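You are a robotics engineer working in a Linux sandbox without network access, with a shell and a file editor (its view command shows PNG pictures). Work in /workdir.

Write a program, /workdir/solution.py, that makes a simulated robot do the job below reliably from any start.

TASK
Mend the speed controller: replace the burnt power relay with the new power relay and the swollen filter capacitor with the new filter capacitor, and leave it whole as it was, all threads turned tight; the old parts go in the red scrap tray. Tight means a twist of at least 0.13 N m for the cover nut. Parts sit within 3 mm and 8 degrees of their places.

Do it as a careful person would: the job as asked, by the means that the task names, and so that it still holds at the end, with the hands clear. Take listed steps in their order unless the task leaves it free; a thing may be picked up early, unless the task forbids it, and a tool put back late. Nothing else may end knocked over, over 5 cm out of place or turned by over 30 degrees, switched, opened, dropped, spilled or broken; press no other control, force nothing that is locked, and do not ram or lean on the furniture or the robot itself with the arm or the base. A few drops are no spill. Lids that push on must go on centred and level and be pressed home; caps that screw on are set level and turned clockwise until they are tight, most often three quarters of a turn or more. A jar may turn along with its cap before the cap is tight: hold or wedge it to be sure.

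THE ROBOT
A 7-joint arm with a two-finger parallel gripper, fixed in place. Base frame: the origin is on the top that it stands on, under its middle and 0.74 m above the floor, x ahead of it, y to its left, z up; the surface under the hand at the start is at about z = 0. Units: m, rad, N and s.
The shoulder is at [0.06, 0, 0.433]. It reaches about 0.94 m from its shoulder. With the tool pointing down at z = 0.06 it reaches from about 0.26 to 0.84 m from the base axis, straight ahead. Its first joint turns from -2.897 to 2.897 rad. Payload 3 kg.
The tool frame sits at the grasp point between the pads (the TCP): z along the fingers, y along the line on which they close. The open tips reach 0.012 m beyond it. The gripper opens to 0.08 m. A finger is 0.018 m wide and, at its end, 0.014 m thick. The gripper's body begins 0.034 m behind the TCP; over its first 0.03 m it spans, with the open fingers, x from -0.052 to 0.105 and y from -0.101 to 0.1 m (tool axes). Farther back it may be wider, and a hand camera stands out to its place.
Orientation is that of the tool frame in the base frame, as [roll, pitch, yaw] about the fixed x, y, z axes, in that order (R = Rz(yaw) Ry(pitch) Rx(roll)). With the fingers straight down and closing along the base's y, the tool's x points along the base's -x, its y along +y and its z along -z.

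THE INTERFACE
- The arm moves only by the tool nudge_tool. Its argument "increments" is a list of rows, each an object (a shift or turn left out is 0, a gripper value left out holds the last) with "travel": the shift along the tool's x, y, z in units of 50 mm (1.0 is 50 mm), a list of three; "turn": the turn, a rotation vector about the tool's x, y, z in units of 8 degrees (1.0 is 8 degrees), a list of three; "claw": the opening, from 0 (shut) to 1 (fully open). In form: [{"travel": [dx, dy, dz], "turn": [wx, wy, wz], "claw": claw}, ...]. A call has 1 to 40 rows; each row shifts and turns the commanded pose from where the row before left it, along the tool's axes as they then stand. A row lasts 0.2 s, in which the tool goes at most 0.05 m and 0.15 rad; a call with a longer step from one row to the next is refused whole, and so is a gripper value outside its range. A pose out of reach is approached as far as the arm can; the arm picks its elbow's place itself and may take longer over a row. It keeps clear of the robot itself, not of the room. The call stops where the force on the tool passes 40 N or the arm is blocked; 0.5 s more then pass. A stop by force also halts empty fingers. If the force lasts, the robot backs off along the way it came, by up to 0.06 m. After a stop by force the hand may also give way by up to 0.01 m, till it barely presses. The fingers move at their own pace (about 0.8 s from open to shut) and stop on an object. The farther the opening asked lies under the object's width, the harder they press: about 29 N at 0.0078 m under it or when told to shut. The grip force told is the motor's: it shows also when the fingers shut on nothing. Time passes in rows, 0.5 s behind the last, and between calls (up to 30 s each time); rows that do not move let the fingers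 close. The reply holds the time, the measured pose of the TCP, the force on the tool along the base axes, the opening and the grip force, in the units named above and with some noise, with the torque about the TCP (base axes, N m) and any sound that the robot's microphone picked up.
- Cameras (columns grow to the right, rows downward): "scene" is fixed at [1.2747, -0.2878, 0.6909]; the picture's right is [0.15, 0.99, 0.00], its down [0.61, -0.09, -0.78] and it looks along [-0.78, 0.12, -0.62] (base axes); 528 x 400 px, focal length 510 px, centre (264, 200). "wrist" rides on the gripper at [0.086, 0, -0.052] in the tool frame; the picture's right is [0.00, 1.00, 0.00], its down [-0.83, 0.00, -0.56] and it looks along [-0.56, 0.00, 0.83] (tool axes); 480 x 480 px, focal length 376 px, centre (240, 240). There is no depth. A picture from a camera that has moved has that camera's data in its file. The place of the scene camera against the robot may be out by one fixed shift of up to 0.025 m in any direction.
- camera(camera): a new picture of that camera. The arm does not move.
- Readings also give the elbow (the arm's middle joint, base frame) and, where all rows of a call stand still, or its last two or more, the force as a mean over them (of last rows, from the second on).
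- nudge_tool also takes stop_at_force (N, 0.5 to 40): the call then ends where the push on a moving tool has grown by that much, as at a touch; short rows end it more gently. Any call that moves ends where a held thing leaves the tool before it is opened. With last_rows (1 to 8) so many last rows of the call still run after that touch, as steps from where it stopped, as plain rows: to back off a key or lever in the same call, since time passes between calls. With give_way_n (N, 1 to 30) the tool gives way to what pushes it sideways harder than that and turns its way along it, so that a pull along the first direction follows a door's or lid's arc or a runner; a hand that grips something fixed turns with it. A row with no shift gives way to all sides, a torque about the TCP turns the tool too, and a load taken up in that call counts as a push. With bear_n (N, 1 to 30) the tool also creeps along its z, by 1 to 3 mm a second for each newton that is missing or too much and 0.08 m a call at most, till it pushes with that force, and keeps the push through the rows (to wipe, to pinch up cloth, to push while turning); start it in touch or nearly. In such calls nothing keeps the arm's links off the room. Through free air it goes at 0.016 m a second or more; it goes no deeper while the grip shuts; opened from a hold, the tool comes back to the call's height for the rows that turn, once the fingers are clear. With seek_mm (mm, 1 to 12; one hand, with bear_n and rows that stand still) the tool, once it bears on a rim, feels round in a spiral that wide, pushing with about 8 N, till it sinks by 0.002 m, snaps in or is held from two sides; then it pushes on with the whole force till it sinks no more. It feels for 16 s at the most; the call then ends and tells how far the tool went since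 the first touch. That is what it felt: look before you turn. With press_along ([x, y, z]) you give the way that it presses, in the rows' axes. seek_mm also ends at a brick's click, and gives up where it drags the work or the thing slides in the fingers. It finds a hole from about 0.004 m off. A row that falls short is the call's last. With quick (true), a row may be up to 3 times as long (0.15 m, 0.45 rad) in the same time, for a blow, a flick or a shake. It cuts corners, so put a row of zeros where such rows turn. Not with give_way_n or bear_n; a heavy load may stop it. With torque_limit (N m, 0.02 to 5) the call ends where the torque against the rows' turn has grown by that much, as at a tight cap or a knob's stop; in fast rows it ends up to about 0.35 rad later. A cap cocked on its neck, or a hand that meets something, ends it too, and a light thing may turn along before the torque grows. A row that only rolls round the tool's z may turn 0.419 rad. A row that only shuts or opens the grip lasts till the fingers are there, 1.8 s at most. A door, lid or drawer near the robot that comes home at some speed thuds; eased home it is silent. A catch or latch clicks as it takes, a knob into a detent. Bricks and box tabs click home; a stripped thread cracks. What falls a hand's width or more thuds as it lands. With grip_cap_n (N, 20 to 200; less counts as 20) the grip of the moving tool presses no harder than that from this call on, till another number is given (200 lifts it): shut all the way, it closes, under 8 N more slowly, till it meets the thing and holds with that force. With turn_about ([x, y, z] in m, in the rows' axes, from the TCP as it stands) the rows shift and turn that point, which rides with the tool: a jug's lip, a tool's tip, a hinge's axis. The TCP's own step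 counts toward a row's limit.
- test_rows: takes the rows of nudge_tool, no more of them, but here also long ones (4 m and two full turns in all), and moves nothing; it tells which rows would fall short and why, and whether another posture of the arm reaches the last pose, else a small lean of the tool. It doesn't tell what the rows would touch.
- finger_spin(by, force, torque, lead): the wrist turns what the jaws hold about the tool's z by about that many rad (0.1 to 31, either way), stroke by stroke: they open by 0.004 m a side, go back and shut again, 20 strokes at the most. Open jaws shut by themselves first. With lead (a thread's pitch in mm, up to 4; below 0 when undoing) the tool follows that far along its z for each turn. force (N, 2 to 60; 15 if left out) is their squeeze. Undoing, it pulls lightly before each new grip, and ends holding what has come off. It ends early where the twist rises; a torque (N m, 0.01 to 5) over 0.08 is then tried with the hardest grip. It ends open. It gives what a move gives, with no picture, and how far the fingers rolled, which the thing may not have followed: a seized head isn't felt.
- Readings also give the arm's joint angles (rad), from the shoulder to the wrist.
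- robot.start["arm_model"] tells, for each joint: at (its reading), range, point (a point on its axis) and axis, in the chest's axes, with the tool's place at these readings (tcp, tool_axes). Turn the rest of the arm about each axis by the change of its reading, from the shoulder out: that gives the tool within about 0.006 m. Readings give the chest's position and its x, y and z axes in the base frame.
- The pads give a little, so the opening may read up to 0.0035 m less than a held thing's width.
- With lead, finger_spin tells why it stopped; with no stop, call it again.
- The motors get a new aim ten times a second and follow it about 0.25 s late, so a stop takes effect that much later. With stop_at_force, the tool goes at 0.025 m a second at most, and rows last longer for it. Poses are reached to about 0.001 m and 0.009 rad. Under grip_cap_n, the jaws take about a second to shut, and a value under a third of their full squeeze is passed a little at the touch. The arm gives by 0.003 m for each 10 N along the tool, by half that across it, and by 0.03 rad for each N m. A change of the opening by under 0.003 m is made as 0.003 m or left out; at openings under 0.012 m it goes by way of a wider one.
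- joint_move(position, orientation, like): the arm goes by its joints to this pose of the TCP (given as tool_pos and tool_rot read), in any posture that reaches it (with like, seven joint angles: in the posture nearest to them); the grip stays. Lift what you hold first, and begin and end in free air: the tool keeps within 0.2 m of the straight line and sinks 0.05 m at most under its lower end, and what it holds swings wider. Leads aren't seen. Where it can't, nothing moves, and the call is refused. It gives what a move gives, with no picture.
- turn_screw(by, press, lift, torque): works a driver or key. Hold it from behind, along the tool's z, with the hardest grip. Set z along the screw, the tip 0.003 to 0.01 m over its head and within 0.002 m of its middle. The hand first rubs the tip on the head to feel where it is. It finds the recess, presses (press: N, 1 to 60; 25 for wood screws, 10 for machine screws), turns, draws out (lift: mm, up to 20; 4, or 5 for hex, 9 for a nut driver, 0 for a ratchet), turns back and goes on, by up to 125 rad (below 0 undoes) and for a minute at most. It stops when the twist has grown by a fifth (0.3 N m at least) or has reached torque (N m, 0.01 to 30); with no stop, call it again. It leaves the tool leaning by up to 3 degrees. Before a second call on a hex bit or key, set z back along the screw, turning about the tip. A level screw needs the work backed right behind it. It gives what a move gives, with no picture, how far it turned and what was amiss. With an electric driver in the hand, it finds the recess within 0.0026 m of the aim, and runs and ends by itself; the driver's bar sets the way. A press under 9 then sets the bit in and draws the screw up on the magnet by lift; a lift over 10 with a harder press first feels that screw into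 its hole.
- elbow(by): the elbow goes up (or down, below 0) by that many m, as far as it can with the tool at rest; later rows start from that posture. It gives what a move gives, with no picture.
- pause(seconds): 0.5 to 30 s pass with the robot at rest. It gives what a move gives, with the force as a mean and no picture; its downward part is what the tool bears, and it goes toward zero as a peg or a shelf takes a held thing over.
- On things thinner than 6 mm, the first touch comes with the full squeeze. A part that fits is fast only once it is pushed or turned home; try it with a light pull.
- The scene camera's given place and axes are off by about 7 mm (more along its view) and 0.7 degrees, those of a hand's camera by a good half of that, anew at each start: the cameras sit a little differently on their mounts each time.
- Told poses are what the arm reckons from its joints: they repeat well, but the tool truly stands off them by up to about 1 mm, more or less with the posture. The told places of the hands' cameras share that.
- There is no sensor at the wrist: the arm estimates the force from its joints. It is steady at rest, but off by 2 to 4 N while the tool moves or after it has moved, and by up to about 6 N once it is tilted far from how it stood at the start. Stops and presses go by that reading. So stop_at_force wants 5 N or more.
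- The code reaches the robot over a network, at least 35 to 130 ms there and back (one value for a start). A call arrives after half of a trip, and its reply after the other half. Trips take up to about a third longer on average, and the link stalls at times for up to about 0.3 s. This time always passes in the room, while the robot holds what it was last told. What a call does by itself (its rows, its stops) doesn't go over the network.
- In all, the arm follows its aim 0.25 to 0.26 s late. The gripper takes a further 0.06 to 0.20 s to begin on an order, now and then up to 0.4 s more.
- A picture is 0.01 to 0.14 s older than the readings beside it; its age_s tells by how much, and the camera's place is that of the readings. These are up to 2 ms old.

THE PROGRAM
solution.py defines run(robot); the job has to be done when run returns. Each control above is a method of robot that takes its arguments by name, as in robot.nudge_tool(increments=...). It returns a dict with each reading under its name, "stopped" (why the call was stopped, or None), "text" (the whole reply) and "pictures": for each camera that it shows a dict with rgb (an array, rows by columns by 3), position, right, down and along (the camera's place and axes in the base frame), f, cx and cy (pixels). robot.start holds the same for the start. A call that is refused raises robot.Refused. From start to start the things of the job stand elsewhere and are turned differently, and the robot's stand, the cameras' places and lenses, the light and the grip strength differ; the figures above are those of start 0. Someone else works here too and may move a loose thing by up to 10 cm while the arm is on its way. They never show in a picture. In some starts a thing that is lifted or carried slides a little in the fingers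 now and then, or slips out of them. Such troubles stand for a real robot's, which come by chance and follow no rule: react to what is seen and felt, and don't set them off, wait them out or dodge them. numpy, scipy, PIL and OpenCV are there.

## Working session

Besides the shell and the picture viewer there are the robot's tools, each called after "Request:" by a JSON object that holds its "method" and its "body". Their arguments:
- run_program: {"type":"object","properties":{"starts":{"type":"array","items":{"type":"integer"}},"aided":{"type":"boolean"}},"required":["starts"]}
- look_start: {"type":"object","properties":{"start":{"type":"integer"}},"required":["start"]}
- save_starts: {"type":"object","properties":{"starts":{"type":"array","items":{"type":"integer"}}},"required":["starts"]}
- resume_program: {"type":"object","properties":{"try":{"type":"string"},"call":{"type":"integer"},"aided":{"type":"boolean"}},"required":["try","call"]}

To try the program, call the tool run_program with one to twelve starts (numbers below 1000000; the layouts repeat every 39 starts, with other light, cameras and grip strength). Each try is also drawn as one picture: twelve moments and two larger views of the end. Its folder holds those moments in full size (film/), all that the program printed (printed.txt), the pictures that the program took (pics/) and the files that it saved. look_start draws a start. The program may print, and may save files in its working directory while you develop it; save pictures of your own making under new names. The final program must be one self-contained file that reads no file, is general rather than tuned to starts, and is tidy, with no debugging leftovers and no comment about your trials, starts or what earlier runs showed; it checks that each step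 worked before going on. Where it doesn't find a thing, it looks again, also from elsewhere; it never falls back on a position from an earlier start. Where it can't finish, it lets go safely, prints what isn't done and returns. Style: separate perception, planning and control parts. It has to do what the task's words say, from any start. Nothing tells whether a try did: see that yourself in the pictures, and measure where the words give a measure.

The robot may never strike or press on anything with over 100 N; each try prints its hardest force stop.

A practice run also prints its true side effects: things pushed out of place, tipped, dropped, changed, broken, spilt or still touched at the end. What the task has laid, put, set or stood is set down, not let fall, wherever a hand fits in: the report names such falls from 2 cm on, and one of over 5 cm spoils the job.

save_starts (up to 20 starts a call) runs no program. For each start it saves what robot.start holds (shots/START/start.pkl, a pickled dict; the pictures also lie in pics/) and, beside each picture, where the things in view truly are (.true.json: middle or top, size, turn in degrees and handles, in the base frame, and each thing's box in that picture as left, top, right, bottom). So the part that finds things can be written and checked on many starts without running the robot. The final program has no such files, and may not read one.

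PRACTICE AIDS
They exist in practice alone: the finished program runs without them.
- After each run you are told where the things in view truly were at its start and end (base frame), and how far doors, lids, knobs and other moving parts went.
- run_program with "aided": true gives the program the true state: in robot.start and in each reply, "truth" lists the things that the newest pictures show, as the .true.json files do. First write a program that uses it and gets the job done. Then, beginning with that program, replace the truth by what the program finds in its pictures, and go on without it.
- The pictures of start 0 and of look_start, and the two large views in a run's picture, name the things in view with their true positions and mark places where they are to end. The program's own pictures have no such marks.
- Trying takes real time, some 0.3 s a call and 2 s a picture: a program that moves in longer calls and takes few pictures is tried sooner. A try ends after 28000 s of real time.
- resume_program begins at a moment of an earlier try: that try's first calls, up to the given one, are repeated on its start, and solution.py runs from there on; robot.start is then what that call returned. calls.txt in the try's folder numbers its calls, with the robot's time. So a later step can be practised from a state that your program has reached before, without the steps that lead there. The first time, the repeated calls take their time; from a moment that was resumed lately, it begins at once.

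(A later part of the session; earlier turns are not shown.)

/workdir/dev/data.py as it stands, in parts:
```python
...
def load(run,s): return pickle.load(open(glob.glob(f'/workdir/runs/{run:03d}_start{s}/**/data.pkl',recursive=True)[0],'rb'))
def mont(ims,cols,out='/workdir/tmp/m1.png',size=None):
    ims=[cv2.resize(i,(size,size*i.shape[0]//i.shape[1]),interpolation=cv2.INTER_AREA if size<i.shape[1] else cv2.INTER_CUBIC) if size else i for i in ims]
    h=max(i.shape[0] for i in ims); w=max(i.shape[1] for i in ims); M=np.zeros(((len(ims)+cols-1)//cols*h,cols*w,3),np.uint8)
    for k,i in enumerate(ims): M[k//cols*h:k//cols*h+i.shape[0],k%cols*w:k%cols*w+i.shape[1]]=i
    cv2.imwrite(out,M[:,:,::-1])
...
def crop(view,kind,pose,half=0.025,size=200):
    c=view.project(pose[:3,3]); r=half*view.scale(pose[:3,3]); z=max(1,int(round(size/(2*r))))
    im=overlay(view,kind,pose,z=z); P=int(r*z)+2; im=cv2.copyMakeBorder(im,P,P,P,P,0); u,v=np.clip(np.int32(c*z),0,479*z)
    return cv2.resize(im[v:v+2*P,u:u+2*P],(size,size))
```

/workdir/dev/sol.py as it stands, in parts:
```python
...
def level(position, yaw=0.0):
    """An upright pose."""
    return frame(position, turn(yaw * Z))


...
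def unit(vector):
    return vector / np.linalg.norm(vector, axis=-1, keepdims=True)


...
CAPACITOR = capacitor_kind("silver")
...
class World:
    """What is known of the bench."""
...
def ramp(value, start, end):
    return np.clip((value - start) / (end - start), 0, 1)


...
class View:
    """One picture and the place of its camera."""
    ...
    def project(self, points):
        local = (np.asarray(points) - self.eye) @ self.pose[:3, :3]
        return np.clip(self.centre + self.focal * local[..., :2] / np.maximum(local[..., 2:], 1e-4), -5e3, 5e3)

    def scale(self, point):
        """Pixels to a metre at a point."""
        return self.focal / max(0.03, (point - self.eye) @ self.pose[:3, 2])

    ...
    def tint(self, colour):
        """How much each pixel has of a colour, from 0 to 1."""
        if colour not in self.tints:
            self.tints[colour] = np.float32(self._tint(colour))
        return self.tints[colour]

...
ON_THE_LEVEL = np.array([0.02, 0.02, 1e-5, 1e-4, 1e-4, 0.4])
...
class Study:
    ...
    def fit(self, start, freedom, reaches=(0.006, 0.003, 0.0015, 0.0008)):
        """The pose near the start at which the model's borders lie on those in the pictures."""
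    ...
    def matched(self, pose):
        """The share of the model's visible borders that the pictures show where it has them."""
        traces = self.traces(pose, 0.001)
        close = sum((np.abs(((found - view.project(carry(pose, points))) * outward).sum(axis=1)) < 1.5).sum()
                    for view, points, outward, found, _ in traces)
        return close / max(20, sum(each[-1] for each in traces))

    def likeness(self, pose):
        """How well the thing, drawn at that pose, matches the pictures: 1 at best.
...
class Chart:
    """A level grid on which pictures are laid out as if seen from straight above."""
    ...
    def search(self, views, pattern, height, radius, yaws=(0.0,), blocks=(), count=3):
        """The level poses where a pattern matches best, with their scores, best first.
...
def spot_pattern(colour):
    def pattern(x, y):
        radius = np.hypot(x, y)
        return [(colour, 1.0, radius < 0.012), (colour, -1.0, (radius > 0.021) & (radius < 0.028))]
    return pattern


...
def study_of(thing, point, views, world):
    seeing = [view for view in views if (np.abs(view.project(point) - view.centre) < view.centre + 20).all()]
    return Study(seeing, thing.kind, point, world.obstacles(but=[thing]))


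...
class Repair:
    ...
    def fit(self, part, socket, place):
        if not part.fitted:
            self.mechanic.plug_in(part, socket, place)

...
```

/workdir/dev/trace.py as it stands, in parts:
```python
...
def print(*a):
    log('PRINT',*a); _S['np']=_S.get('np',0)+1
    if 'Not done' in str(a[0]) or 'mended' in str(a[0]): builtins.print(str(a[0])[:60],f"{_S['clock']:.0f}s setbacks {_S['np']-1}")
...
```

```bash
cd /workdir && cat src/44_skills.py src/50_job.py dev/trace.py dev/lg.sh
```

```text
class Mechanic:
    """The skills of the repair. Each checks its own outcome and raises a Setback if it has failed."""

    MOST_TURNING, THREAD_TURNING = 60.0, 39.0
    NUT_OPENING, NUT_SQUEEZE = 0.033, 32
    TIGHT_TWIST = 0.14

    def __init__(self, hand, scout):
        self.hand, self.scout = hand, scout
        self.arm, self.planner, self.world = hand.arm, hand.planner, hand.world

    # Taking and putting down

    def pick(self, thing, grasp):
        """Take a thing from above and lift it clear."""
        self.hand.travel(shifted(grasp.approach(thing.pose), HOVER * Z))
        self.arm.claw(grasp.opening)
        self.scout.recheck(thing)
        self.hand.move(shifted(grasp.approach(thing.pose), HOVER * Z))
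        if self.hand.lower(grasp.approach(thing.pose)) > 0.003:
            raise Setback(f"something is in the way to the {thing.name}")
        height = STUD_TOP - 0.012 if thing.kind is COVER and self.world.on_controller(thing) else 0.035
        self.hand.grip(thing, grasp)
        self.hand.rise(height, 0.03)
        self.scout.measure_load()

    def goal_for_load(self, goals_for):
        load = self.world.held()
        cost, goal = self.planner.best_goal(load, self.hand.grasp, goals_for(self.hand.grasp))
        if not np.isfinite(cost):
            raise Setback(f"the hand gets to no place for the {load.name}")
        return goal

    def put_down(self, goals_for):
        """Set the held thing down at the best of its goals."""
        load, grasp = self.world.held(), self.hand.grasp
        goal = self.goal_for_load(goals_for)
        floor = goal[2, 3] - load.kind.extent(goal)
        self.hand.travel(shifted(grasp.tool(goal), 0.035 * Z))
        left = self.hand.lower(grasp.tool(goal), beyond=0.004)
        if left > 0.008:
            raise Setback(f"something is in the way under the {load.name}")
        self.hand.release()
        load.pose = load.kind.resting(load.pose, floor)
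        self.hand.rise(0.045)

    def parking(self, thing):
        """A function that gives, for a grasp, the goals at which a thing may wait."""
        if thing.kind is COVER:
            goals = self.planner.cover_goals(thing)
            return lambda grasp: goals
        spots = self.planner.spots(thing)
        return lambda grasp: self.planner.goals_on(spots, thing.kind, grasp)

    def transfer(self, thing, grasps, goals_for):
        """Take the thing and set it down at a goal; tell whether there was a way to."""
        grasp = self.planner.choose(thing, grasps, goals_for)
        if grasp:
            self.pick(thing, grasp)
            self.put_down(goals_for)
        return grasp is not None

    def bring(self, thing, goals_for):
        """Carry the thing, the way up it is, to one of the goals."""
        kind, pose = thing.kind, thing.pose
        if self.transfer(thing, grasps_on(kind, pose, SMALL_TILTS), goals_for):
            return
        awkward = grasps_on(kind, pose, ALL_TILTS, askews=(0, 14, -14, 28, -28), raises=(0, 0.004, 0.008))
        if thing.fitted or kind is COVER or not self.transfer(thing, awkward, goals_for):
            raise Setback(f"the hand finds no way to move the {thing.name}")

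    def lay_better(self, thing):
        """Give a thing that is not upright a quarter turn, or else move it to where there is more room."""
        if thing.upright:
            self.bring(thing, self.parking(thing))
        elif not self.transfer(thing, grasps_on(thing.kind, thing.pose, QUARTER_TURN_TILTS, True), self.parking(thing)):
            goals = self.planner.goals_for_turning(thing)
            self.bring(thing, lambda grasp: goals)

    def take_upright(self, thing, goals_for, tilts=SMALL_TILTS):
        """Take a loose thing so that it can be brought upright to a goal, standing it up first if need be."""
        for _ in range(6):
            views = self.scout.inspect(thing)
            if thing.upright:
                if thing.kind is RELAY and lettering_side(thing, views) < 0:
                    thing.pose = thing.pose @ level((0, 0, 0), np.pi)
                grasp = self.planner.choose(thing, grasps_on(thing.kind, thing.pose, tilts), goals_for)
                if grasp:
                    return self.pick(thing, grasp)
            self.lay_better(thing)
        raise Setback(f"the {thing.name} could not be stood up")

    def let_go(self):
        """After a setback: draw the hand back and set down what it holds."""
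        self.arm.rest(2)
        try:
            self.hand.check_load()
        except Setback as setback:
            print(setback)
        load = self.world.held()
        if not load:
            self.arm.claw(max(0.03, self.arm.opening + 0.006))
        self.hand.rise(np.clip(0.16 - self.arm.pose[2, 3], 0, 0.075))
        if load:
            self.scout.measure_load()
            self.put_down(self.parking(load))

    # The parts that plug in

    def plug_in(self, part, socket, place):
        """Fetch a new part and press it into its socket."""
        def seats(pose):
            yaws = np.arange(0, 360, 20) * DEG if part.kind.is_round else [0]
            return lambda grasp: [(pose @ level((0, 0, part.kind.half[2]), yaw), 0) for yaw in yaws]

        pose = self.world.bench @ frame((*place, BOARD_TOP))
        self.take_upright(part, seats(pose))
        grasp = self.hand.grasp
        seat = self.goal_for_load(seats(pose))
        hover = shifted(grasp.tool(seat), HOVER * Z)
        found = self.scout.measure_fixture(
            socket, pose, [self.planner.side_view(hover, seat[:3, 3], grasp.width), hover])
        if found is None:
            raise Setback(f"the socket for the {part.name} does not show")
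        seat = found @ inverse(pose) @ seat
        if self.scout.measure_load() < 0.45 or not np.isfinite(self.planner.best_goal(part, grasp, [(seat, 0)])[0]):
            raise Setback(f"the {part.name} has slid in the fingers")
        self.hand.move(shifted(grasp.tool(seat), HOVER * Z))
        self.arm.sounds = ""
        self.find_way_in(grasp.tool(seat), SOCKET_TOP - BOARD_TOP)
        for depth in (0.005, 0.009, 0.013):
            self.hand.move(shifted(self.arm.aim, (grasp.tool(seat)[2, 3] - depth - self.arm.aim[2, 3]) * Z), 0.01, rest=1)
            if "snap" in self.arm.sounds:
                break
        self.hand.move(shifted(self.arm.aim, (self.arm.pose[2, 3] - self.arm.aim[2, 3]) * Z), 0.02)
        self.hand.release()
        part.pose, part.fitted = seat, "snap" in self.arm.sounds
        self.hand.rise()
        if not part.fitted:
            raise Setback(f"the {part.name} did not click home")

    def find_way_in(self, goal, depth):
        """Lower the load to a goal that lies so deep in its seat, trying round about if it meets the rim."""
        offsets = np.vstack([(0, 0), circle(0.0011, 6), circle(0.0021, 10)])
        for offset in offsets:
            target = shifted(goal, (*offset, 0))
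            above = shifted(target, (depth + 0.004) * Z)
            self.hand.lower(above)
            self.hand.steady(above)
            if self.hand.lower(shifted(self.arm.aim, -(depth + 0.004) * Z), beyond=0.002, force=8) < depth - 0.0028:
                return
        raise Setback(f"the {self.world.held().name} does not go in")

    # The cover

    def refit_cover(self):
        """Fetch the cover and lower it over the studs."""
        world, cover = self.world, self.world.cover
        board = self.scout.measure_fixture(
            BOARD, world.bench @ frame((0, 0, BOARD_TOP)), self.planner.views_from_above(0.17)[::2])
        if board is None:
            raise Setback("the board does not show")
        world.set_bench(level((*board[:2, 3], 0), yaw_of(board)))
        seat = world.bench @ frame((0, 0, COVER_SEAT))
        self.take_upright(cover, lambda grasp: [(seat, 0)])
        grasp = self.hand.grasp
        self.hand.travel(shifted(grasp.tool(seat), (STUD_TOP - 0.008) * Z))
        self.scout.measure_load()
        self.hand.move(shifted(grasp.tool(seat), (STUD_TOP - 0.008) * Z))
        self.find_way_in(grasp.tool(seat), 0.014)
        if self.arm.pose[2, 3] - grasp.tool(seat)[2, 3] > 0.003:
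            raise Setback("the cover does not go down")
        self.hand.release()
        cover.pose, cover.fitted = seat, True
        self.hand.rise()

    # The nuts

    def pull(self):
        """Pull lightly at a nut; tell whether it comes along."""
        start, before = self.arm.aim, self.arm.pose[2, 3]
        self.arm.glide(shifted(start, 0.0028 * Z), rest=1)
        free = self.arm.pose[2, 3] - before > 0.0016
        if free:
            free = self.arm.glide(shifted(start, 0.008 * Z), 0.008, stop_at_force=6)
        if not free:
            self.arm.glide(start)
        return free

    def stroke(self, strokes, place, start, angle):
        """Open the jaws round the nut, go to the start heading, grip and turn by the angle."""
        heading = np.arctan2(-self.arm.aim[0, 1], self.arm.aim[1, 1])
        back = (start - strokes.low) - ((heading - strokes.low + 1) % (2 * np.pi) - 1)
        done = self.arm.follow(strokes.arc(self.arm.aim, place, back), claw=self.NUT_OPENING)
        self.arm.trust_readings(0.5)
        pose = strokes.pose(place, start)
        done = done and self.arm.glide(pose)
        done = done and self.arm.follow(strokes.arc(pose, place, angle), claw=0.0, grip_cap_n=self.NUT_SQUEEZE)
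        if not done:
            raise Setback(f"the hand was stopped at the nut ({self.arm.stopped})")
        if abs(self.arm.opening - 0.021) > 0.003:
            raise Setback("the jaws missed the nut")

    def come_to_nut(self, nut, undoing):
        """Measure a nut on its stud and bring the open jaws round it; give the strokes for it."""
        strokes = self.planner.strokes(nut, nut.place)
        headings = (strokes.high, strokes.low) if undoing else (strokes.low, strokes.high)
        self.arm.claw(self.NUT_OPENING)
        found = self.scout.measure_fixture(
            NUT, nut.pose, [shifted(strokes.pose(nut.place, heading), HOVER * Z) for heading in headings], [nut])
        if found is None:
            nut.pose, nut.fitted = None, False
            raise Setback(f"the {nut.name} is not on its stud")
        nut.pose = found
        pose = strokes.pose(nut.place, headings[1])
        self.hand.move(shifted(pose, HOVER * Z))
        if self.hand.lower(pose) > 0.002:
            raise Setback(f"something is in the way to the {nut.name}")
        return strokes

    def unscrew(self, nut):
        """Undo a nut and lift it off its stud."""
        strokes = self.come_to_nut(nut, undoing=True)
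        for _ in range(int(self.MOST_TURNING / strokes.span) + 1):
            self.stroke(strokes, nut.place, strokes.low, strokes.span)
            in_hand = inverse(self.arm.pose) @ nut.pose
            nut.pose = shifted(nut.pose, THREAD_PITCH * strokes.span / (2 * np.pi) * Z)
            if nut.place[2] > NUT_SEAT + 0.003 and self.pull():
                self.hand.hold(nut, Grasp(in_hand, 2 * NUT.half[0], Z), in_hand)
                self.hand.rise(0.025)
                self.scout.measure_load()
                return
        raise Setback(f"the {nut.name} does not come off")

    def start_nut(self, nut, stud_x):
        """Fetch a nut, set it on its stud and turn it until the thread has caught; give the strokes."""
        tip = self.world.bench @ frame((stud_x, 0, STUD_TOP))
        strokes = self.planner.strokes(nut, tip[:3, 3])
        on_tip = (NUT_ON_TIP - STUD_TOP) * Z

        def seats(grasp):
            yaw = strokes.high - np.arctan2(-grasp.in_hand[1, 0], grasp.in_hand[1, 1])
            return [(level(tip[:3, 3] + on_tip, yaw), 0)]

        self.take_upright(nut, seats, [strokes.tilt / DEG])
        grasp = self.hand.grasp
        seat = self.goal_for_load(seats)
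        hover = shifted(grasp.tool(seat), HOVER * Z)
        found = self.scout.measure_fixture(STUD, tip, [strokes.arc(hover, tip[:3, 3], -strokes.span)[-1], hover])
        if found is None:
            raise Setback("a stud does not show")
        seat[:3, 3] = found[:3, 3] + on_tip
        if self.scout.measure_load() < 0.45 or not np.isfinite(self.planner.best_goal(nut, grasp, [(seat, 0)])[0]):
            raise Setback(f"the {nut.name} has slid in the fingers")
        self.hand.move(shifted(grasp.tool(seat), HOVER * Z))
        self.hand.lower(shifted(grasp.tool(seat), 0.005 * Z))
        self.hand.steady(shifted(grasp.tool(seat), 0.005 * Z))
        if self.hand.lower(shifted(self.arm.aim, -0.005 * Z), beyond=0.003) > 0.003:
            raise Setback(f"the {nut.name} does not sit on its stud")
        pressed = shifted(self.arm.aim, (self.arm.pose[2, 3] - self.arm.aim[2, 3] - 0.001) * Z)
        self.arm.glide(pressed)
        self.arm.follow(strokes.arc(pressed, seat[:3, 3], -strokes.span))
        self.hand.check_load()
        nut.pose, nut.in_hand, nut.fitted = seat, None, True
        return strokes

    def mean_twist(self, strokes, place):
        """The mean twist about the upright while the hand creeps clockwise."""
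        readings = []
        for _ in range(16):
            self.arm.follow(strokes.arc(self.arm.aim, place, -0.02))
            readings.append(self.arm.twist)
        return np.mean(readings)

    def tighten(self, nut, strokes):
        """Turn a nut down until the fingers slip on it, and make sure of the twist that it takes."""
        turned, middle = 0.0, (strokes.low + strokes.high) / 2
        while turned < self.MOST_TURNING:
            self.stroke(strokes, nut.place, strokes.high, -strokes.span)
            turned += strokes.span
            drop = min(THREAD_PITCH * strokes.span / (2 * np.pi), max(0.0, nut.place[2] - NUT_SEAT))
            nut.pose = shifted(nut.pose, -drop * Z)
            if turned >= self.THREAD_TURNING:
                self.stroke(strokes, nut.place, strokes.high, middle - strokes.high)
                loaded = self.mean_twist(strokes, nut.place)
                self.arm.claw(self.NUT_OPENING)
                self.arm.follow(strokes.arc(self.arm.aim, nut.place, 0.32))
                if loaded - self.mean_twist(strokes, nut.place) > self.TIGHT_TWIST:
                    self.hand.rise()
                    return
        raise Setback(f"the {nut.name} does not come tight")


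# ------------------------------------------------------------------------------------------------
# The job
# ------------------------------------------------------------------------------------------------

class Repair:
    """The steps of the job. Each may be begun anew from whatever state a setback has left."""

    TRIES = 7

    def __init__(self, robot):
        self.world = World()
        planner = TaskPlanner(Kinematics(robot.start), self.world)
        self.hand = Hand(Arm(robot), planner, self.world)
        self.scout = Scout(self.hand, robot.start)
        self.mechanic = Mechanic(self.hand, self.scout)

    def steps(self):
        world = self.world
        first, second = world.nuts
        return [("find the controller", self.scout.find_bench),
                ("take off the first nut", lambda: self.take_off(first)),
                ("take off the second nut", lambda: self.take_off(second)),
                ("take off the cover", lambda: self.take_off(world.cover)),
                ("scrap the burnt relay", lambda: self.scrap(world.old_relay)),
                ("fit the new relay", lambda: self.fit(world.new_relay, RELAY_SOCKET, RELAY_PLACE)),
                ("scrap the swollen capacitor", lambda: self.scrap(world.old_capacitor)),
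                ("fit the new capacitor", lambda: self.fit(world.new_capacitor, CAPACITOR_SOCKET, CAPACITOR_PLACE)),
                ("put the cover back", self.close),
                ("tighten the first nut", lambda: self.fasten(first, STUD_X)),
                ("tighten the second nut", lambda: self.fasten(second, -STUD_X)),
                ("check the bench", self.check)]

    def take_off(self, thing):
        """Take a nut or the cover off the controller and set it aside."""
        if thing.fitted and thing.kind is NUT:
            self.mechanic.unscrew(thing)
            self.mechanic.put_down(self.mechanic.parking(thing))
            return
        if thing.fitted:
            self.scout.survey()
        else:
            self.scout.inspect(thing)
        if self.world.on_controller(thing):
            self.mechanic.bring(thing, self.mechanic.parking(thing))

    def scrap(self, part):
        """Lay an old part in the tray."""
        planner = self.hand.planner
        self.scout.survey()
        self.scout.require(self.world.tray)
        if not part.fitted:
            self.scout.inspect(part)
        if not self.world.in_tray(part):
            spots = planner.tray_spots(part)
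            self.mechanic.bring(part, lambda grasp: planner.goals_on(spots, part.kind, grasp))

    def fit(self, part, socket, place):
        if not part.fitted:
            self.mechanic.plug_in(part, socket, place)

    def close(self):
        if not self.world.cover.fitted:
            self.scout.survey()
            self.mechanic.refit_cover()

    def fasten(self, nut, stud_x):
        if nut.fitted:
            strokes = self.mechanic.come_to_nut(nut, undoing=False)
        else:
            strokes = self.mechanic.start_nut(nut, stud_x)
        self.mechanic.tighten(nut, strokes)

    def check(self):
        for part in (self.world.old_relay, self.world.old_capacitor):
            self.scrap(part)

    def attempt(self, name, step):
        """Try a step until it works, a limited number of times; tell whether it did."""
        for tries in range(self.TRIES):
            try:
                if tries:
                    self.mechanic.let_go()
                step()
                return True
            except Setback as setback:
                print(f"{name}: {setback}")
        return False

    def carry_out(self):
        """Do all steps; give the names of those that are not done."""
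        steps = self.steps()
        while steps and self.attempt(*steps[0]):
            steps.pop(0)
        return [name for name, _ in steps]


def run(robot):
    repair = Repair(robot)
    left = repair.carry_out()
    if left:
        repair.attempt("let go", repair.mechanic.let_go)
    print("Not done: " + "; ".join(left) if left else "The controller is mended.")


# ---- development tail ----
import pickle,os,sys,time,traceback,copy,builtins
RESUME=None
STOP_AFTER=None
_L=open('log.txt','w',buffering=1); _S=dict(calls=0,clock=0,truth={},depth=0,snaps=[],rep=None,last=None)
np.set_printoptions(precision=1,suppress=True,linewidth=200)
def log(*a): builtins.print(f"{_S['calls']:4d} {_S['clock']:6.1f} "+'  '*_S['depth']+' '.join(str(x) for x in a),file=_L)
def print(*a):
    log('PRINT',*a); _S['np']=_S.get('np',0)+1
    if 'Not done' in str(a[0]) or 'mended' in str(a[0]): builtins.print(str(a[0])[:60],f"{_S['clock']:.0f}s setbacks {_S['np']-1}")
NAMES={'cover':'vented cover','first nut':'cover nut','second nut':'cover nut','burnt relay':'burnt power relay','swollen capacitor':'swollen filter capacitor','new relay':'new power relay','new capacitor':'new filter capacitor','scrap tray':'scrap tray'}
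class Spy:
    def __init__(s,r): s.r=r; s.start=r.start; s.Refused=r.Refused
    def __getattr__(s,n):
        def f(**k):
            rep=getattr(s.r,n)(**k); _S['calls']+=1; _S['clock']=rep.get('clock',_S['clock'])
            if n=='camera': _S['truth']=rep.get('truth') or []
            else:
                _S['last']=rep
                if rep['stopped'] or rep.get('heard') or 'short' in rep['text']: log('!',n,(rep['stopped'] or '')[:70],rep.get('heard') or '','SHORT '+rep['text'][:200] if 'short' in rep['text'] else '','F',rep['wrist_force'],'z',rep['tool_pos'][2],'o',rep['opening'])
            return rep
        return f
def B(p):
    w=_S['rep'].world
    if p is None: return 'None'
    if w.bench is None: return str(p[:3,3]*1000)
    l=inverse(w.bench)@p; return f'{l[:3,3]*1000} up{np.degrees(np.arccos(np.clip(l[2,2],-1,1))):.0f} yaw{yaw_of(l)/DEG:.0f}'
def err(th,pose=None):
    pose=pose if pose is not None else (th.pose if th.in_hand is None else _S['rep'].hand.arm.pose@th.in_hand)
    if pose is None: return f'{th.name} LOST'
    c=[t for t in _S['truth'] if t['name']==NAMES[th.name]]
    if not c: return f'{th.name} {B(pose)}'
    p=pose[:3,3]+(0.007*pose[:3,2] if th.kind is COVER else 0); t=min(c,key=lambda t:np.linalg.norm(p-t['centre']))
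    return f"{th.name} {B(pose)} err{(p-t['centre'])*1000} t{t['tilt']}"
def wrap(cls,name,after=None):
    f=getattr(cls,name)
    def g(self,*a,**k):
        log(name,*[x.name for x in a if isinstance(x,Thing)]); _S['depth']+=1
        try:
            r=f(self,*a,**k)
            if after: log('=',after(self,r,*a,**k))
            return r
        finally: _S['depth']-=1
    setattr(cls,name,g)
def post(cls,name,after):
    f=getattr(cls,name)
    def g(self,*a,**k):
        r=f(self,*a,**k); t=after(self,r,*a,**k)
        if t: log(name,t)
        return r
    setattr(cls,name,g)
def _snap(s,v):
    w=s.world; _S['snaps'].append(dict(call=_S['calls'],by=[f.name for f in traceback.extract_stack() if f.name not in ('g','<lambda>')][-7:-1],tool=s.arm.pose,opening=s.arm.opening,truth=_S['truth'],cast=s.cast,corr=s.correction,blind=np.packbits(v.blind),
        world={t.name:(t.pose,t.in_hand,t.fitted) for t in w.things},bench=w.bench,leaflet=w.leaflet))
post(Scout,'snap',_snap)
post(Study,'matched',lambda s,r,p:_S.update(m=round(r,2)))
for n in ('pick','put_down','lay_better','let_go','plug_in','refit_cover','unscrew','start_nut','tighten','take_upright'): wrap(Mechanic,n)
wrap(Scout,'find_bench',lambda s,r:f"{s.correction[:3,3]*1000} m{_S['m']} cast {s.cast.round(2).tolist()}")
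post(Scout,'take_stock',lambda s,r,v:' | '.join(err(t) for t in s.world.loose()))
wrap(Scout,'inspect',lambda s,r,t:err(t))
post(Scout,'recheck',lambda s,r,t:f"{err(t)} m{_S['m']}")
post(Scout,'measure_load',lambda s,r:(lambda t:f"{t.in_hand[:3,3]*1000} pitch{np.degrees(np.arctan2(t.in_hand[0,2],-t.in_hand[2,2])):.1f} m{r:.2f} {err(t)}")(s.world.held()))
post(Scout,'measure_fixture',lambda s,r,k,p,*a:f"{B(r)} moved {None if r is None else (r-p)[:3,3]*1000} m{_S['m']}")
post(Hand,'lower',lambda s,r,g,*a,**k:f"left {r*1000:.1f} off{(s.arm.pose-g)[:2,3]*1000} F{s.arm.force}")
post(Hand,'grip',lambda s,r,t,g:f"o{s.arm.opening} f{_S['last']['finger_force']} tilt{np.degrees(np.arcsin(s.arm.pose[2,0])):.0f} askew{g.askew/DEG:.0f} planned{g.in_hand[:3,3]*1000}")
post(Hand,'release',lambda s,r:f"{B(s.arm.pose)}")
post(Mechanic,'mean_twist',lambda s,r,*a:f"{r:.3f}")
post(Mechanic,'pull',lambda s,r:f"{r}")
post(Mechanic,'stroke',lambda s,r,k,p,a,b:f"{b:.1f} off{(s.arm.pose-s.arm.aim)[:3,3]*1000} F{s.arm.force} T{s.arm.twist} o{s.arm.opening}")
post(TaskPlanner,'strokes',lambda s,r,*a:f"tilt{r.tilt/DEG:.0f} span{r.span:.1f}")
_ls=lettering_side
def lettering_side(r,v):
    x=_ls(r,v); log('lettering',round(float(x),4)); return x
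_attempt=Repair.attempt
def attempt(self,name,step):
    arm=self.hand.arm; r=arm.robot; arm.robot=None; pickle.dump(self,open(f"state{_S['calls']}.pkl",'wb')) if False else pickle.dump(dict(things={t.name:(t.pose,t.in_hand,t.fitted) for t in self.world.things},w={k:getattr(self.world,k) for k in ('bench','leaflet','bare_table')},cast=self.scout.cast,corr=self.scout.correction,mount=self.scout.told_mount,aim=arm.aim,step=name,start=_S['start']),open(f"state{_S['calls']}.pkl",'wb')); arm.robot=r
    log('STEP',name); _S['depth']=1
    try: ok=_attempt(self,name,step)
    finally: _S['depth']=0; pickle.dump(_S['snaps'],open('snaps.pkl','wb'))
    if name==STOP_AFTER: raise SystemExit
    return ok
Repair.attempt=attempt
def run(robot):
    spy=Spy(robot); st=None
    if RESUME:
        import glob
        st=pickle.load(open(f'/workdir/runs/{RESUME[0]}/state{RESUME[1]}.pkl','rb')); _S['calls']=RESUME[1]; spy.start=st['start']
    _S['start']=spy.start
    rep=_S['rep']=Repair(spy)
    if st:
        for t in rep.world.things: t.pose,t.in_hand,t.fitted=st['things'][t.name]
        for k,v in st['w'].items(): setattr(rep.world,k,v)
        rep.world.chart=bench_chart(rep.world.bench,0.003); rep.scout.cast,rep.scout.correction=st['cast'],st['corr']; rep.hand.arm.aim=st['aim']; rep.hand.arm.rest()
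        steps=rep.steps(); steps=steps[[n for n,_ in steps].index(st['step']):]; rep.steps=lambda:steps
    try:
        left=rep.carry_out()
        if left: rep.attempt('let go',rep.mechanic.let_go)
        print("Not done: " + "; ".join(left) if left else "The controller is mended.")
    except SystemExit: pass
    except Exception: log(traceback.format_exc()); builtins.print('CRASH',traceback.format_exc()[-300:])
#!/bin/bash
# lg.sh run start from to [width]
f=$(printf "/workdir/runs/%03d_start%d/log.txt" $1 $2)
awk -v a=${3:-0} -v b=${4:-99999} '$1>=a && $1<=b' $f | sed 's/stopped in row [0-9]*: the force on the tool changed by as much as was aske*d*/touch/; s/nudge_tool //; s/  */ /g; s/\[ /[/g' | grep -v "${SKIP:-^$}" | cut -c1-${5:-150}
```

```bash
cd /workdir && dev/lg.sh 20 27 361 420 170; cat dev/data.py; cat dev/mont.py; ls runs/020_start27/pics | sed -n 1,400p | grep png | tr '\n' ' ' | cut -c1-1500
```

```text
 361 575.0 STEP fit the new capacitor
 361 575.0 plug_in new capacitor
 361 575.0 take_upright new capacitor
 361 575.0 inspect new capacitor
 371 590.0 = new capacitor [182.6 -79.5 19. ] up90 yaw-54 err[-0. 0.4 -0. ] t90
 371 590.0 lay_better new capacitor
 371 590.0 pick new capacitor
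 375 594.6 recheck new capacitor [182.4 -79.5 19. ] up90 yaw-54 err[0.2 0.4 -0. ] t90 m0.69
 378 599.5 lower left -1.2 off[0.4 0. ] F[1.6 -1.6 -1.6]
 379 600.8 grip o0.0209 f25.0 tilt-30 askew0 planned[-0.7 -0.2 5.9]
 382 603.3 measure_load [-0.7 -0.3 6.9] pitch61.2 m0.97 new capacitor [182.4 -79.6 53.6] up91 yaw-54 err[0.2 0.5 -0.4] t90
 382 603.3 put_down
 387 614.7 ! touch F [2.0, -1.4, -1.6] z 0.0301 o 0.0209
 387 614.7 lower left 1.3 off[1.2 0.5] F[2. -1.4 -1.6]
 388 615.8 release [178.2 -95.1 30.1] up126 yaw63
 389 617.2 inspect new capacitor
 393 620.5 PRINT fit the new capacitor: the new capacitor is not where it was
 393 620.5 let_go
 396 623.6 plug_in new capacitor
 396 623.6 take_upright new capacitor
 396 623.6 inspect new capacitor
 405 632.5 take_stock cover [-219.7 -38.7 36. ] up0 yaw-90 err[0.3 -0. 0. ] t0 | scrap tray [189.7 35. 19. ] up0 yaw-0 | first nut [59.7 -170. 6.5] up0 yaw-60 err[0.8 -0.
 414 641.6 take_stock cover [-219.7 -38.7 36. ] up0 yaw-90 err[0.3 -0. 0. ] t0 | scrap tray [189.7 35. 19. ] up0 yaw-0 err[0.9 0.9 -0. ] t0 | first nut [59.7 -170. 6.5] u
import pickle,glob,numpy as np,cv2
def load(run,s): return pickle.load(open(glob.glob(f'/workdir/runs/{run:03d}_start{s}/**/data.pkl',recursive=True)[0],'rb'))
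def mont(ims,cols,out='/workdir/tmp/m1.png',size=None):
    ims=[cv2.resize(i,(size,size*i.shape[0]//i.shape[1]),interpolation=cv2.INTER_AREA if size<i.shape[1] else cv2.INTER_CUBIC) if size else i for i in ims]
    h=max(i.shape[0] for i in ims); w=max(i.shape[1] for i in ims); M=np.zeros(((len(ims)+cols-1)//cols*h,cols*w,3),np.uint8)
    for k,i in enumerate(ims): M[k//cols*h:k//cols*h+i.shape[0],k%cols*w:k%cols*w+i.shape[1]]=i
    cv2.imwrite(out,M[:,:,::-1])
def overlay(view,kind,pose,im=None,col=(255,255,0),z=1):
    import sol
    if im is None: im=cv2.resize(np.uint8(np.clip(view.rgb,0,255)),None,fx=z,fy=z,interpolation=cv2.INTER_CUBIC)
    for solid,c in kind.marks:
        e=solid.border(sol.carry(sol.inverse(pose),view.eye),c)
        for a,b in (view.project(sol.carry(pose,e))+0.5)*z-0.5: cv2.line(im,np.int32(a*16),np.int32(b*16),col,1,cv2.LINE_AA,4)
    return im
def crop(view,kind,pose,half=0.025,size=200):
    c=view.project(pose[:3,3]); r=half*view.scale(pose[:3,3]); z=max(1,int(round(size/(2*r))))
    im=overlay(view,kind,pose,z=z); P=int(r*z)+2; im=cv2.copyMakeBorder(im,P,P,P,P,0); u,v=np.clip(np.int32(c*z),0,479*z)
    return cv2.resize(im[v:v+2*P,u:u+2*P],(size,size))
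import sys,cv2,numpy as np
out=sys.argv[1]; cols=int(sys.argv[2]); sc=float(sys.argv[3]); fs=sys.argv[4:]
ims=[]
for f in fs:
    im=cv2.imread(f); im=cv2.resize(im,None,fx=sc,fy=sc,interpolation=cv2.INTER_CUBIC if sc>1 else cv2.INTER_AREA)
    cv2.putText(im,f.split('/')[-1][:12],(3,14),0,0.5,(0,255,255),1); ims.append(im)
h=max(i.shape[0] for i in ims); w=max(i.shape[1] for i in ims)
rows=(len(ims)+cols-1)//cols
M=np.zeros((rows*h,cols*w,3),np.uint8)
for k,i in enumerate(ims): M[k//cols*h:k//cols*h+i.shape[0],k%cols*w:k%cols*w+i.shape[1]]=i
cv2.imwrite(out,M)
000_scene.png 000_wrist.png 002_scene.png 005_wrist.png 009_wrist.png 012_wrist.png 016_wrist.png 019_wrist.png 023_wrist.png 026_wrist.png 030_wrist.png 035_wrist.png 039_wrist.png 099_wrist.png 110_wrist.png 114_wrist.png 171_wrist.png 183_wrist.png 186_wrist.png 189_wrist.png 193_wrist.png 201_wrist.png 210_wrist.png 213_wrist.png 216_wrist.png 219_wrist.png 222_wrist.png 225_wrist.png 230_wrist.png 237_wrist.png 248_wrist.png 251_wrist.png 254_wrist.png 258_wrist.png 266_wrist.png 279_wrist.png 282_wrist.png 285_wrist.png 290_wrist.png 297_wrist.png 307_wrist.png 310_wrist.png 313_wrist.png 317_wrist.png 325_wrist.png 337_wrist.png 340_wrist.png 343_wrist.png 347_wrist.png 354_wrist.png 358_wrist.png 361_wrist.png 363_wrist.png 378_wrist.png 382_wrist.png 385_wrist.png 389_wrist.png 396_wrist.png 408_wrist.png 411_wrist.png 414_wrist.png 418_wrist.png 425_wrist.png 437_wrist.png 443_wrist.png 446_wrist.png 449_wrist.png 452_wrist.png 455_wrist.png 458_wrist.png 462_wrist.png 465_wrist.png 468_wrist.png 471_wrist.png 474_wrist.png 477_wrist.png 483_wrist.png 486_wrist.png 489_wrist.png 493_wrist.png 496_wrist.png 499_wrist.png 502_wrist.png 505_wrist.png 508_wrist.png 511_wrist.png 514_wrist.png 517_wrist.png 523_wrist.png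 527_wrist.png 530_wrist.png 533_wrist.png 536_wrist.png 539_wrist.png 542_wrist.png 545_wrist.png 548_wrist.png 551_wrist.png 554_wrist.png 557_wrist.png 564_wrist.png 567_wrist.png 570_wrist.png 573_wrist.png 576_wrist.png 579_wrist.png 582_wrist.png 58
```

```bash
cd /workdir && python3 -c "
import pickle
s=pickle.load(open('runs/020_start27/snaps.pkl','rb'))
print([x['call'] for x in s][:70])
"; head -30 runs/020_start27/calls.txt | cut -c1-150; ls runs/020_start27
```

```text
[5, 8, 11, 14, 17, 20, 23, 26, 30, 33, 80, 90, 93, 142, 153, 156, 159, 163, 170, 178, 181, 184, 187, 190, 193, 197, 204, 214, 217, 220, 224, 231, 243, 246, 249, 253, 260, 269, 272, 275, 279, 286, 297, 300, 303, 307, 314, 317, 320, 322, 337, 340, 343, 347, 354, 365, 368, 371, 375, 382, 393, 399, 402, 405, 408, 411, 414, 417, 420, 423]
1 1.2 s nudge_tool
2 1.2 s camera
3 3.4 s joint_move
4 4.2 s nudge_tool
5 4.2 s camera
6 5.8 s joint_move
7 6.6 s nudge_tool
8 6.6 s camera
9 8.6 s joint_move
10 9.3 s nudge_tool
11 9.3 s camera
12 17.8 s joint_move
13 18.5 s nudge_tool
14 18.5 s camera
15 21.4 s joint_move
16 22.1 s nudge_tool
17 22.2 s camera
18 25.0 s joint_move
19 25.8 s nudge_tool
20 25.8 s camera
21 28.6 s joint_move
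22 29.4 s nudge_tool
23 29.4 s camera
24 30.6 s joint_move
25 31.3 s nudge_tool
26 31.4 s camera
27 34.2 s nudge_tool
28 39.5 s joint_move
29 40.2 s nudge_tool
30 40.3 s camera
calls.txt
film
film.png
log.txt
pics
printed.txt
snaps.pkl
solution.py
state0.pkl
state149.pkl
state210.pkl
state238.pkl
state26.pkl
state333.pkl
state361.pkl
state627.pkl
state86.pkl
```

```bash
cd /workdir && cat runs/020_start27/pics/005_wrist.json; cat >> dev/data.py <<'E'
def snaps(run,s,base=None):
    """the snaps of a try, each with its View"""
    import sol,json
    d=base or f'/workdir/runs/{run:03d}_start{s}'
    S=pickle.load(open(d+'/snaps.pkl','rb')); fs=sorted(glob.glob(d+'/pics/*_wrist.png'),key=lambda f:int(f.split('/')[-1].split('_')[0]))
    fs=[f for f in fs if not f.endswith('/000_wrist.png')]
    for x,f in zip(S,fs):
        x['file']=f
    return S
def view_of(x):
    import sol,json
    j=json.load(open(x['file'][:-3]+'json')); j=dict(j); j['rgb']=cv2.imread(x['file'])[:,:,::-1].copy()
    v=sol.View(j,x['cast'],x['corr']); v.blind=np.unpackbits(x['blind']).reshape(480,480); return v
def world_of(x):
    import sol
    w=sol.World(); w.bench,w.leaflet=x['bench'],x['leaflet']
    for t in w.things: t.pose,t.in_hand,t.fitted=x['world'][t.name]
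    return w
E
cd dev && python3 -c "
from data import *
S=snaps(20,27)
print(len(S),[(x['call'],x['file'][-13:-10]) for x in S][55:66])
import os; print(len(glob.glob('/workdir/runs/020_start27/pics/*_wrist.png')))
"
```

```text
{"position": [0.3027, 0.1141, 0.4096], "right": [-0.0028, 1.0, 0.0], "down": [0.9901, 0.0028, 0.1404], "along": [0.1403, 0.0004, -0.9901], "f": 375.6, "cx": 240.0, "cy": 240.0, "age_s": 0.048}133 [(365, '408'), (368, '411'), (371, '414'), (375, '418'), (382, '425'), (393, '437'), (399, '443'), (402, '446'), (405, '449'), (408, '452'), (411, '455')]
134
```

```bash
cd /workdir && python3 dev/mont.py tmp/m1.png 3 0.9 runs/020_start27/pics/{437,443,446,449,452,455}_wrist.png
```

```text
(no output)
```

View /workdir/tmp/m1.png

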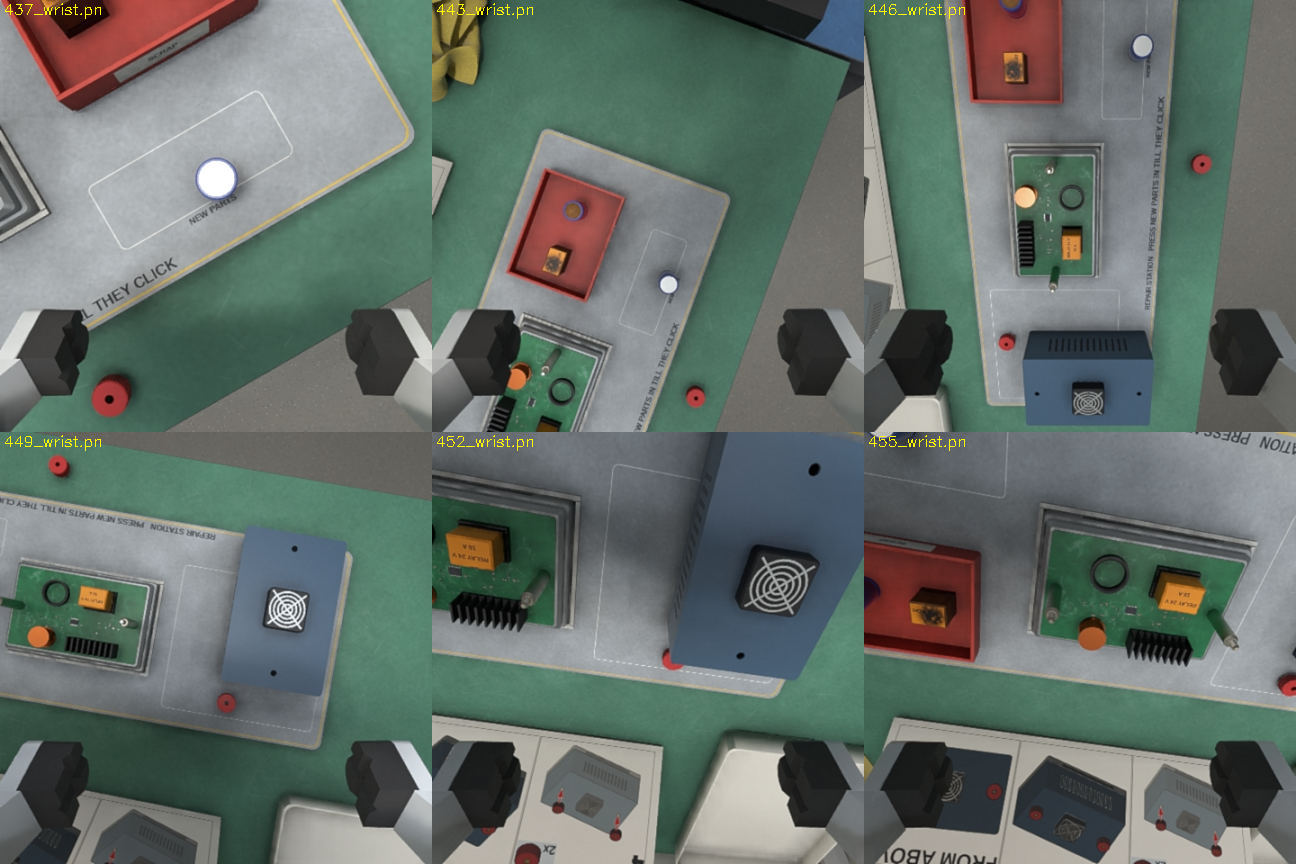

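```bash
cd /workdir/dev && cat > t1.py <<'E'
from data import *
import sol
from sol import *
np.set_printoptions(precision=2,suppress=True)
ims=[]
for run,s,lo,hi in ((20,27,390,445),(20,13,0,200)):
  S=snaps(run,s)
  for x in S:
    if not lo<=x['call']<=hi: continue
    t=[t for t in x['truth'] if t['name']=='new filter capacitor']
    if not t: continue
    t=t[0]; v=view_of(x); w=world_of(x)
    if w.bench is None: continue
    pose=level(np.array(t['centre']))
    px=v.project(pose[:3,3])
    if not ((px>20)&(px<460)).all(): continue
    st=study_of(w.new_capacitor,pose[:3,3],[v],w)
    p=st.fit(pose,ON_THE_LEVEL)
    way=unit(pose[:3,3]-v.eye)
    pk=Chart(level((*pose[:2,3],0)),(-.05,.05),(-.05,.05),.002).search([v],spot_pattern('blue'),0.022,0.03)[0][0]
    print(s,x['call'],t['tilt'],'ang',round(np.degrees(np.arccos(-way[2]))),'d',round(np.linalg.norm(pose[:3,3]-v.eye),2),'like',np.array(st.likeness(p)),'m',round(st.matched(p),2),(p-pose)[:3,3]*1000,'spot',round(float(pk),2))
    a=crop(v,CAPACITOR,level((0,0,-5)) if 0 else pose,size=140)
    v2=view_of(x); v2.rgb=np.dstack([v.tint('blue')*255]*3); b=crop(v2,CAPACITOR,pose,size=140)
    r=int(0.025*v.scale(pose[:3,3])); u=np.int32(px); c=cv2.resize(cv2.copyMakeBorder(np.uint8(np.clip(v.rgb,0,255)),r,r,r,r,0)[u[1]:u[1]+2*r,u[0]:u[0]+2*r],(140,140),interpolation=cv2.INTER_CUBIC)
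    ims.append(np.vstack([c,b]))
mont(ims[:18],9)
E
python3 t1.py
```

```text
27 393 0 ang 5 d 0.19 like [0.06 1.04] m 0.0 [0. 0. 0.] spot 0.01
27 399 0 ang 12 d 0.39 like [0.03 1.07] m 0.0 [0. 0. 0.] spot 0.01
27 402 0 ang 12 d 0.39 like [0.09 1.07] m 0.13 [-2.51  2.89  0.  ] spot 0.05
27 414 0 ang 22 d 0.49 like [0.06 1.09] m 0.05 [-0.56 -0.11 -0.  ] spot 0.05
27 417 0 ang 26 d 0.39 like [0.1  1.07] m 0.11 [-1.03 -1.05 -0.  ] spot 0.09
27 429 0 ang 53 d 0.5 like [0.62 1.11] m 0.6 [-1.11 -0.   -0.  ] spot 0.81
27 432 0 ang 28 d 0.34 like [0.4  1.06] m 0.31 [-0.25 -0.36 -0.  ] spot 0.38
27 438 0 ang 14 d 0.4 like [0.01 1.08] m 0.0 [0. 0. 0.] spot 0.01
27 441 0 ang 19 d 0.41 like [0.15 1.07] m 0.15 [ 0.54 -0.37 -0.  ] spot 0.11
13 5 0 ang 12 d 0.4 like [0.02 1.09] m 0.0 [0. 0. 0.] spot 0.02
13 8 0 ang 21 d 0.41 like [0.17 1.07] m 0.15 [ 1.13  2.48 -0.  ] spot 0.14
13 14 0 ang 56 d 0.36 like [0.7  1.05] m 0.56 [ 4.45 -3.48 -0.  ] spot 0.79
13 30 0 ang 53 d 0.3 like [0.76 0.9 ] m 0.54 [ 1.09  0.51 -0.  ] spot 0.79
13 82 0 ang 57 d 0.28 like [0.74 1.04] m 0.54 [ 0.94  0.17 -0.  ] spot 0.75
```

View /workdir/tmp/m1.png

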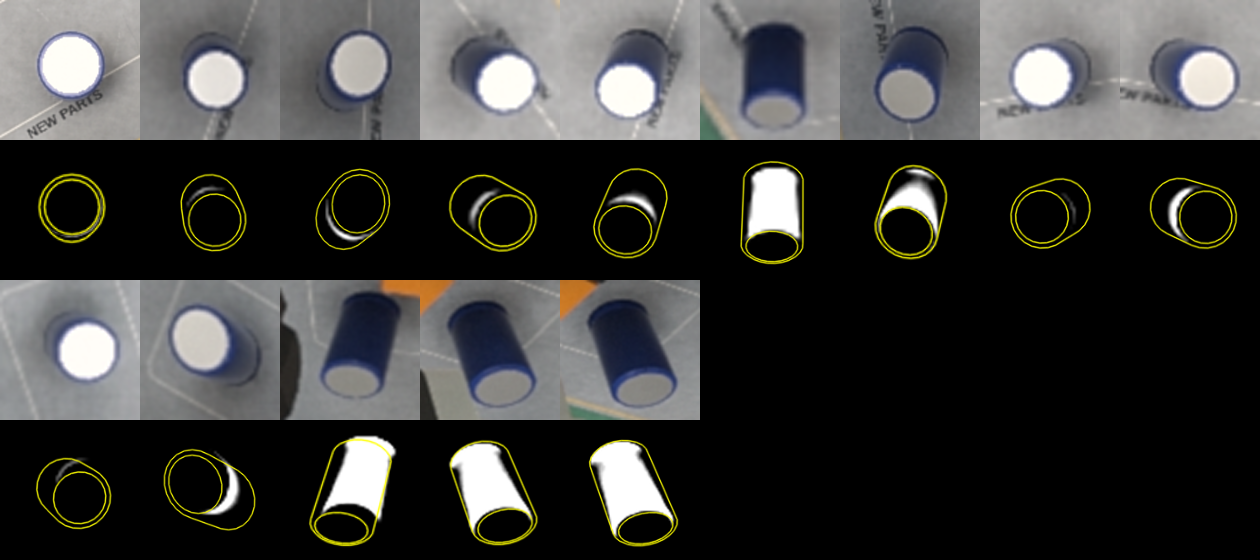

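```bash
cd /workdir/dev && cat > t2.py <<'E'
from data import *
import sol
from sol import *
ims=[]
def nb(v,k=1.2,lo=0.04,hi=0.14):
    s=cv2.GaussianBlur(v.rgb,(0,0),0.7); r,g,b=s.transpose(2,0,1); top=s.max(axis=2)+6
    return ramp((b-np.maximum(r,g)-k*np.maximum(g-r,0))/top,lo,hi)
for run,s,calls in ((20,27,(393,402,417,408)),(20,13,(5,8,30))):
  S=snaps(run,s)
  for x in S:
    if x['call'] not in calls: continue
    v=view_of(x)
    ims.append(np.vstack([np.uint8(np.clip(v.rgb,0,255)),np.uint8(np.dstack([nb(v)*255]*3))]))
mont(ims[:7],4,size=330)
E
python3 t2.py
```

```text
(no output)
```

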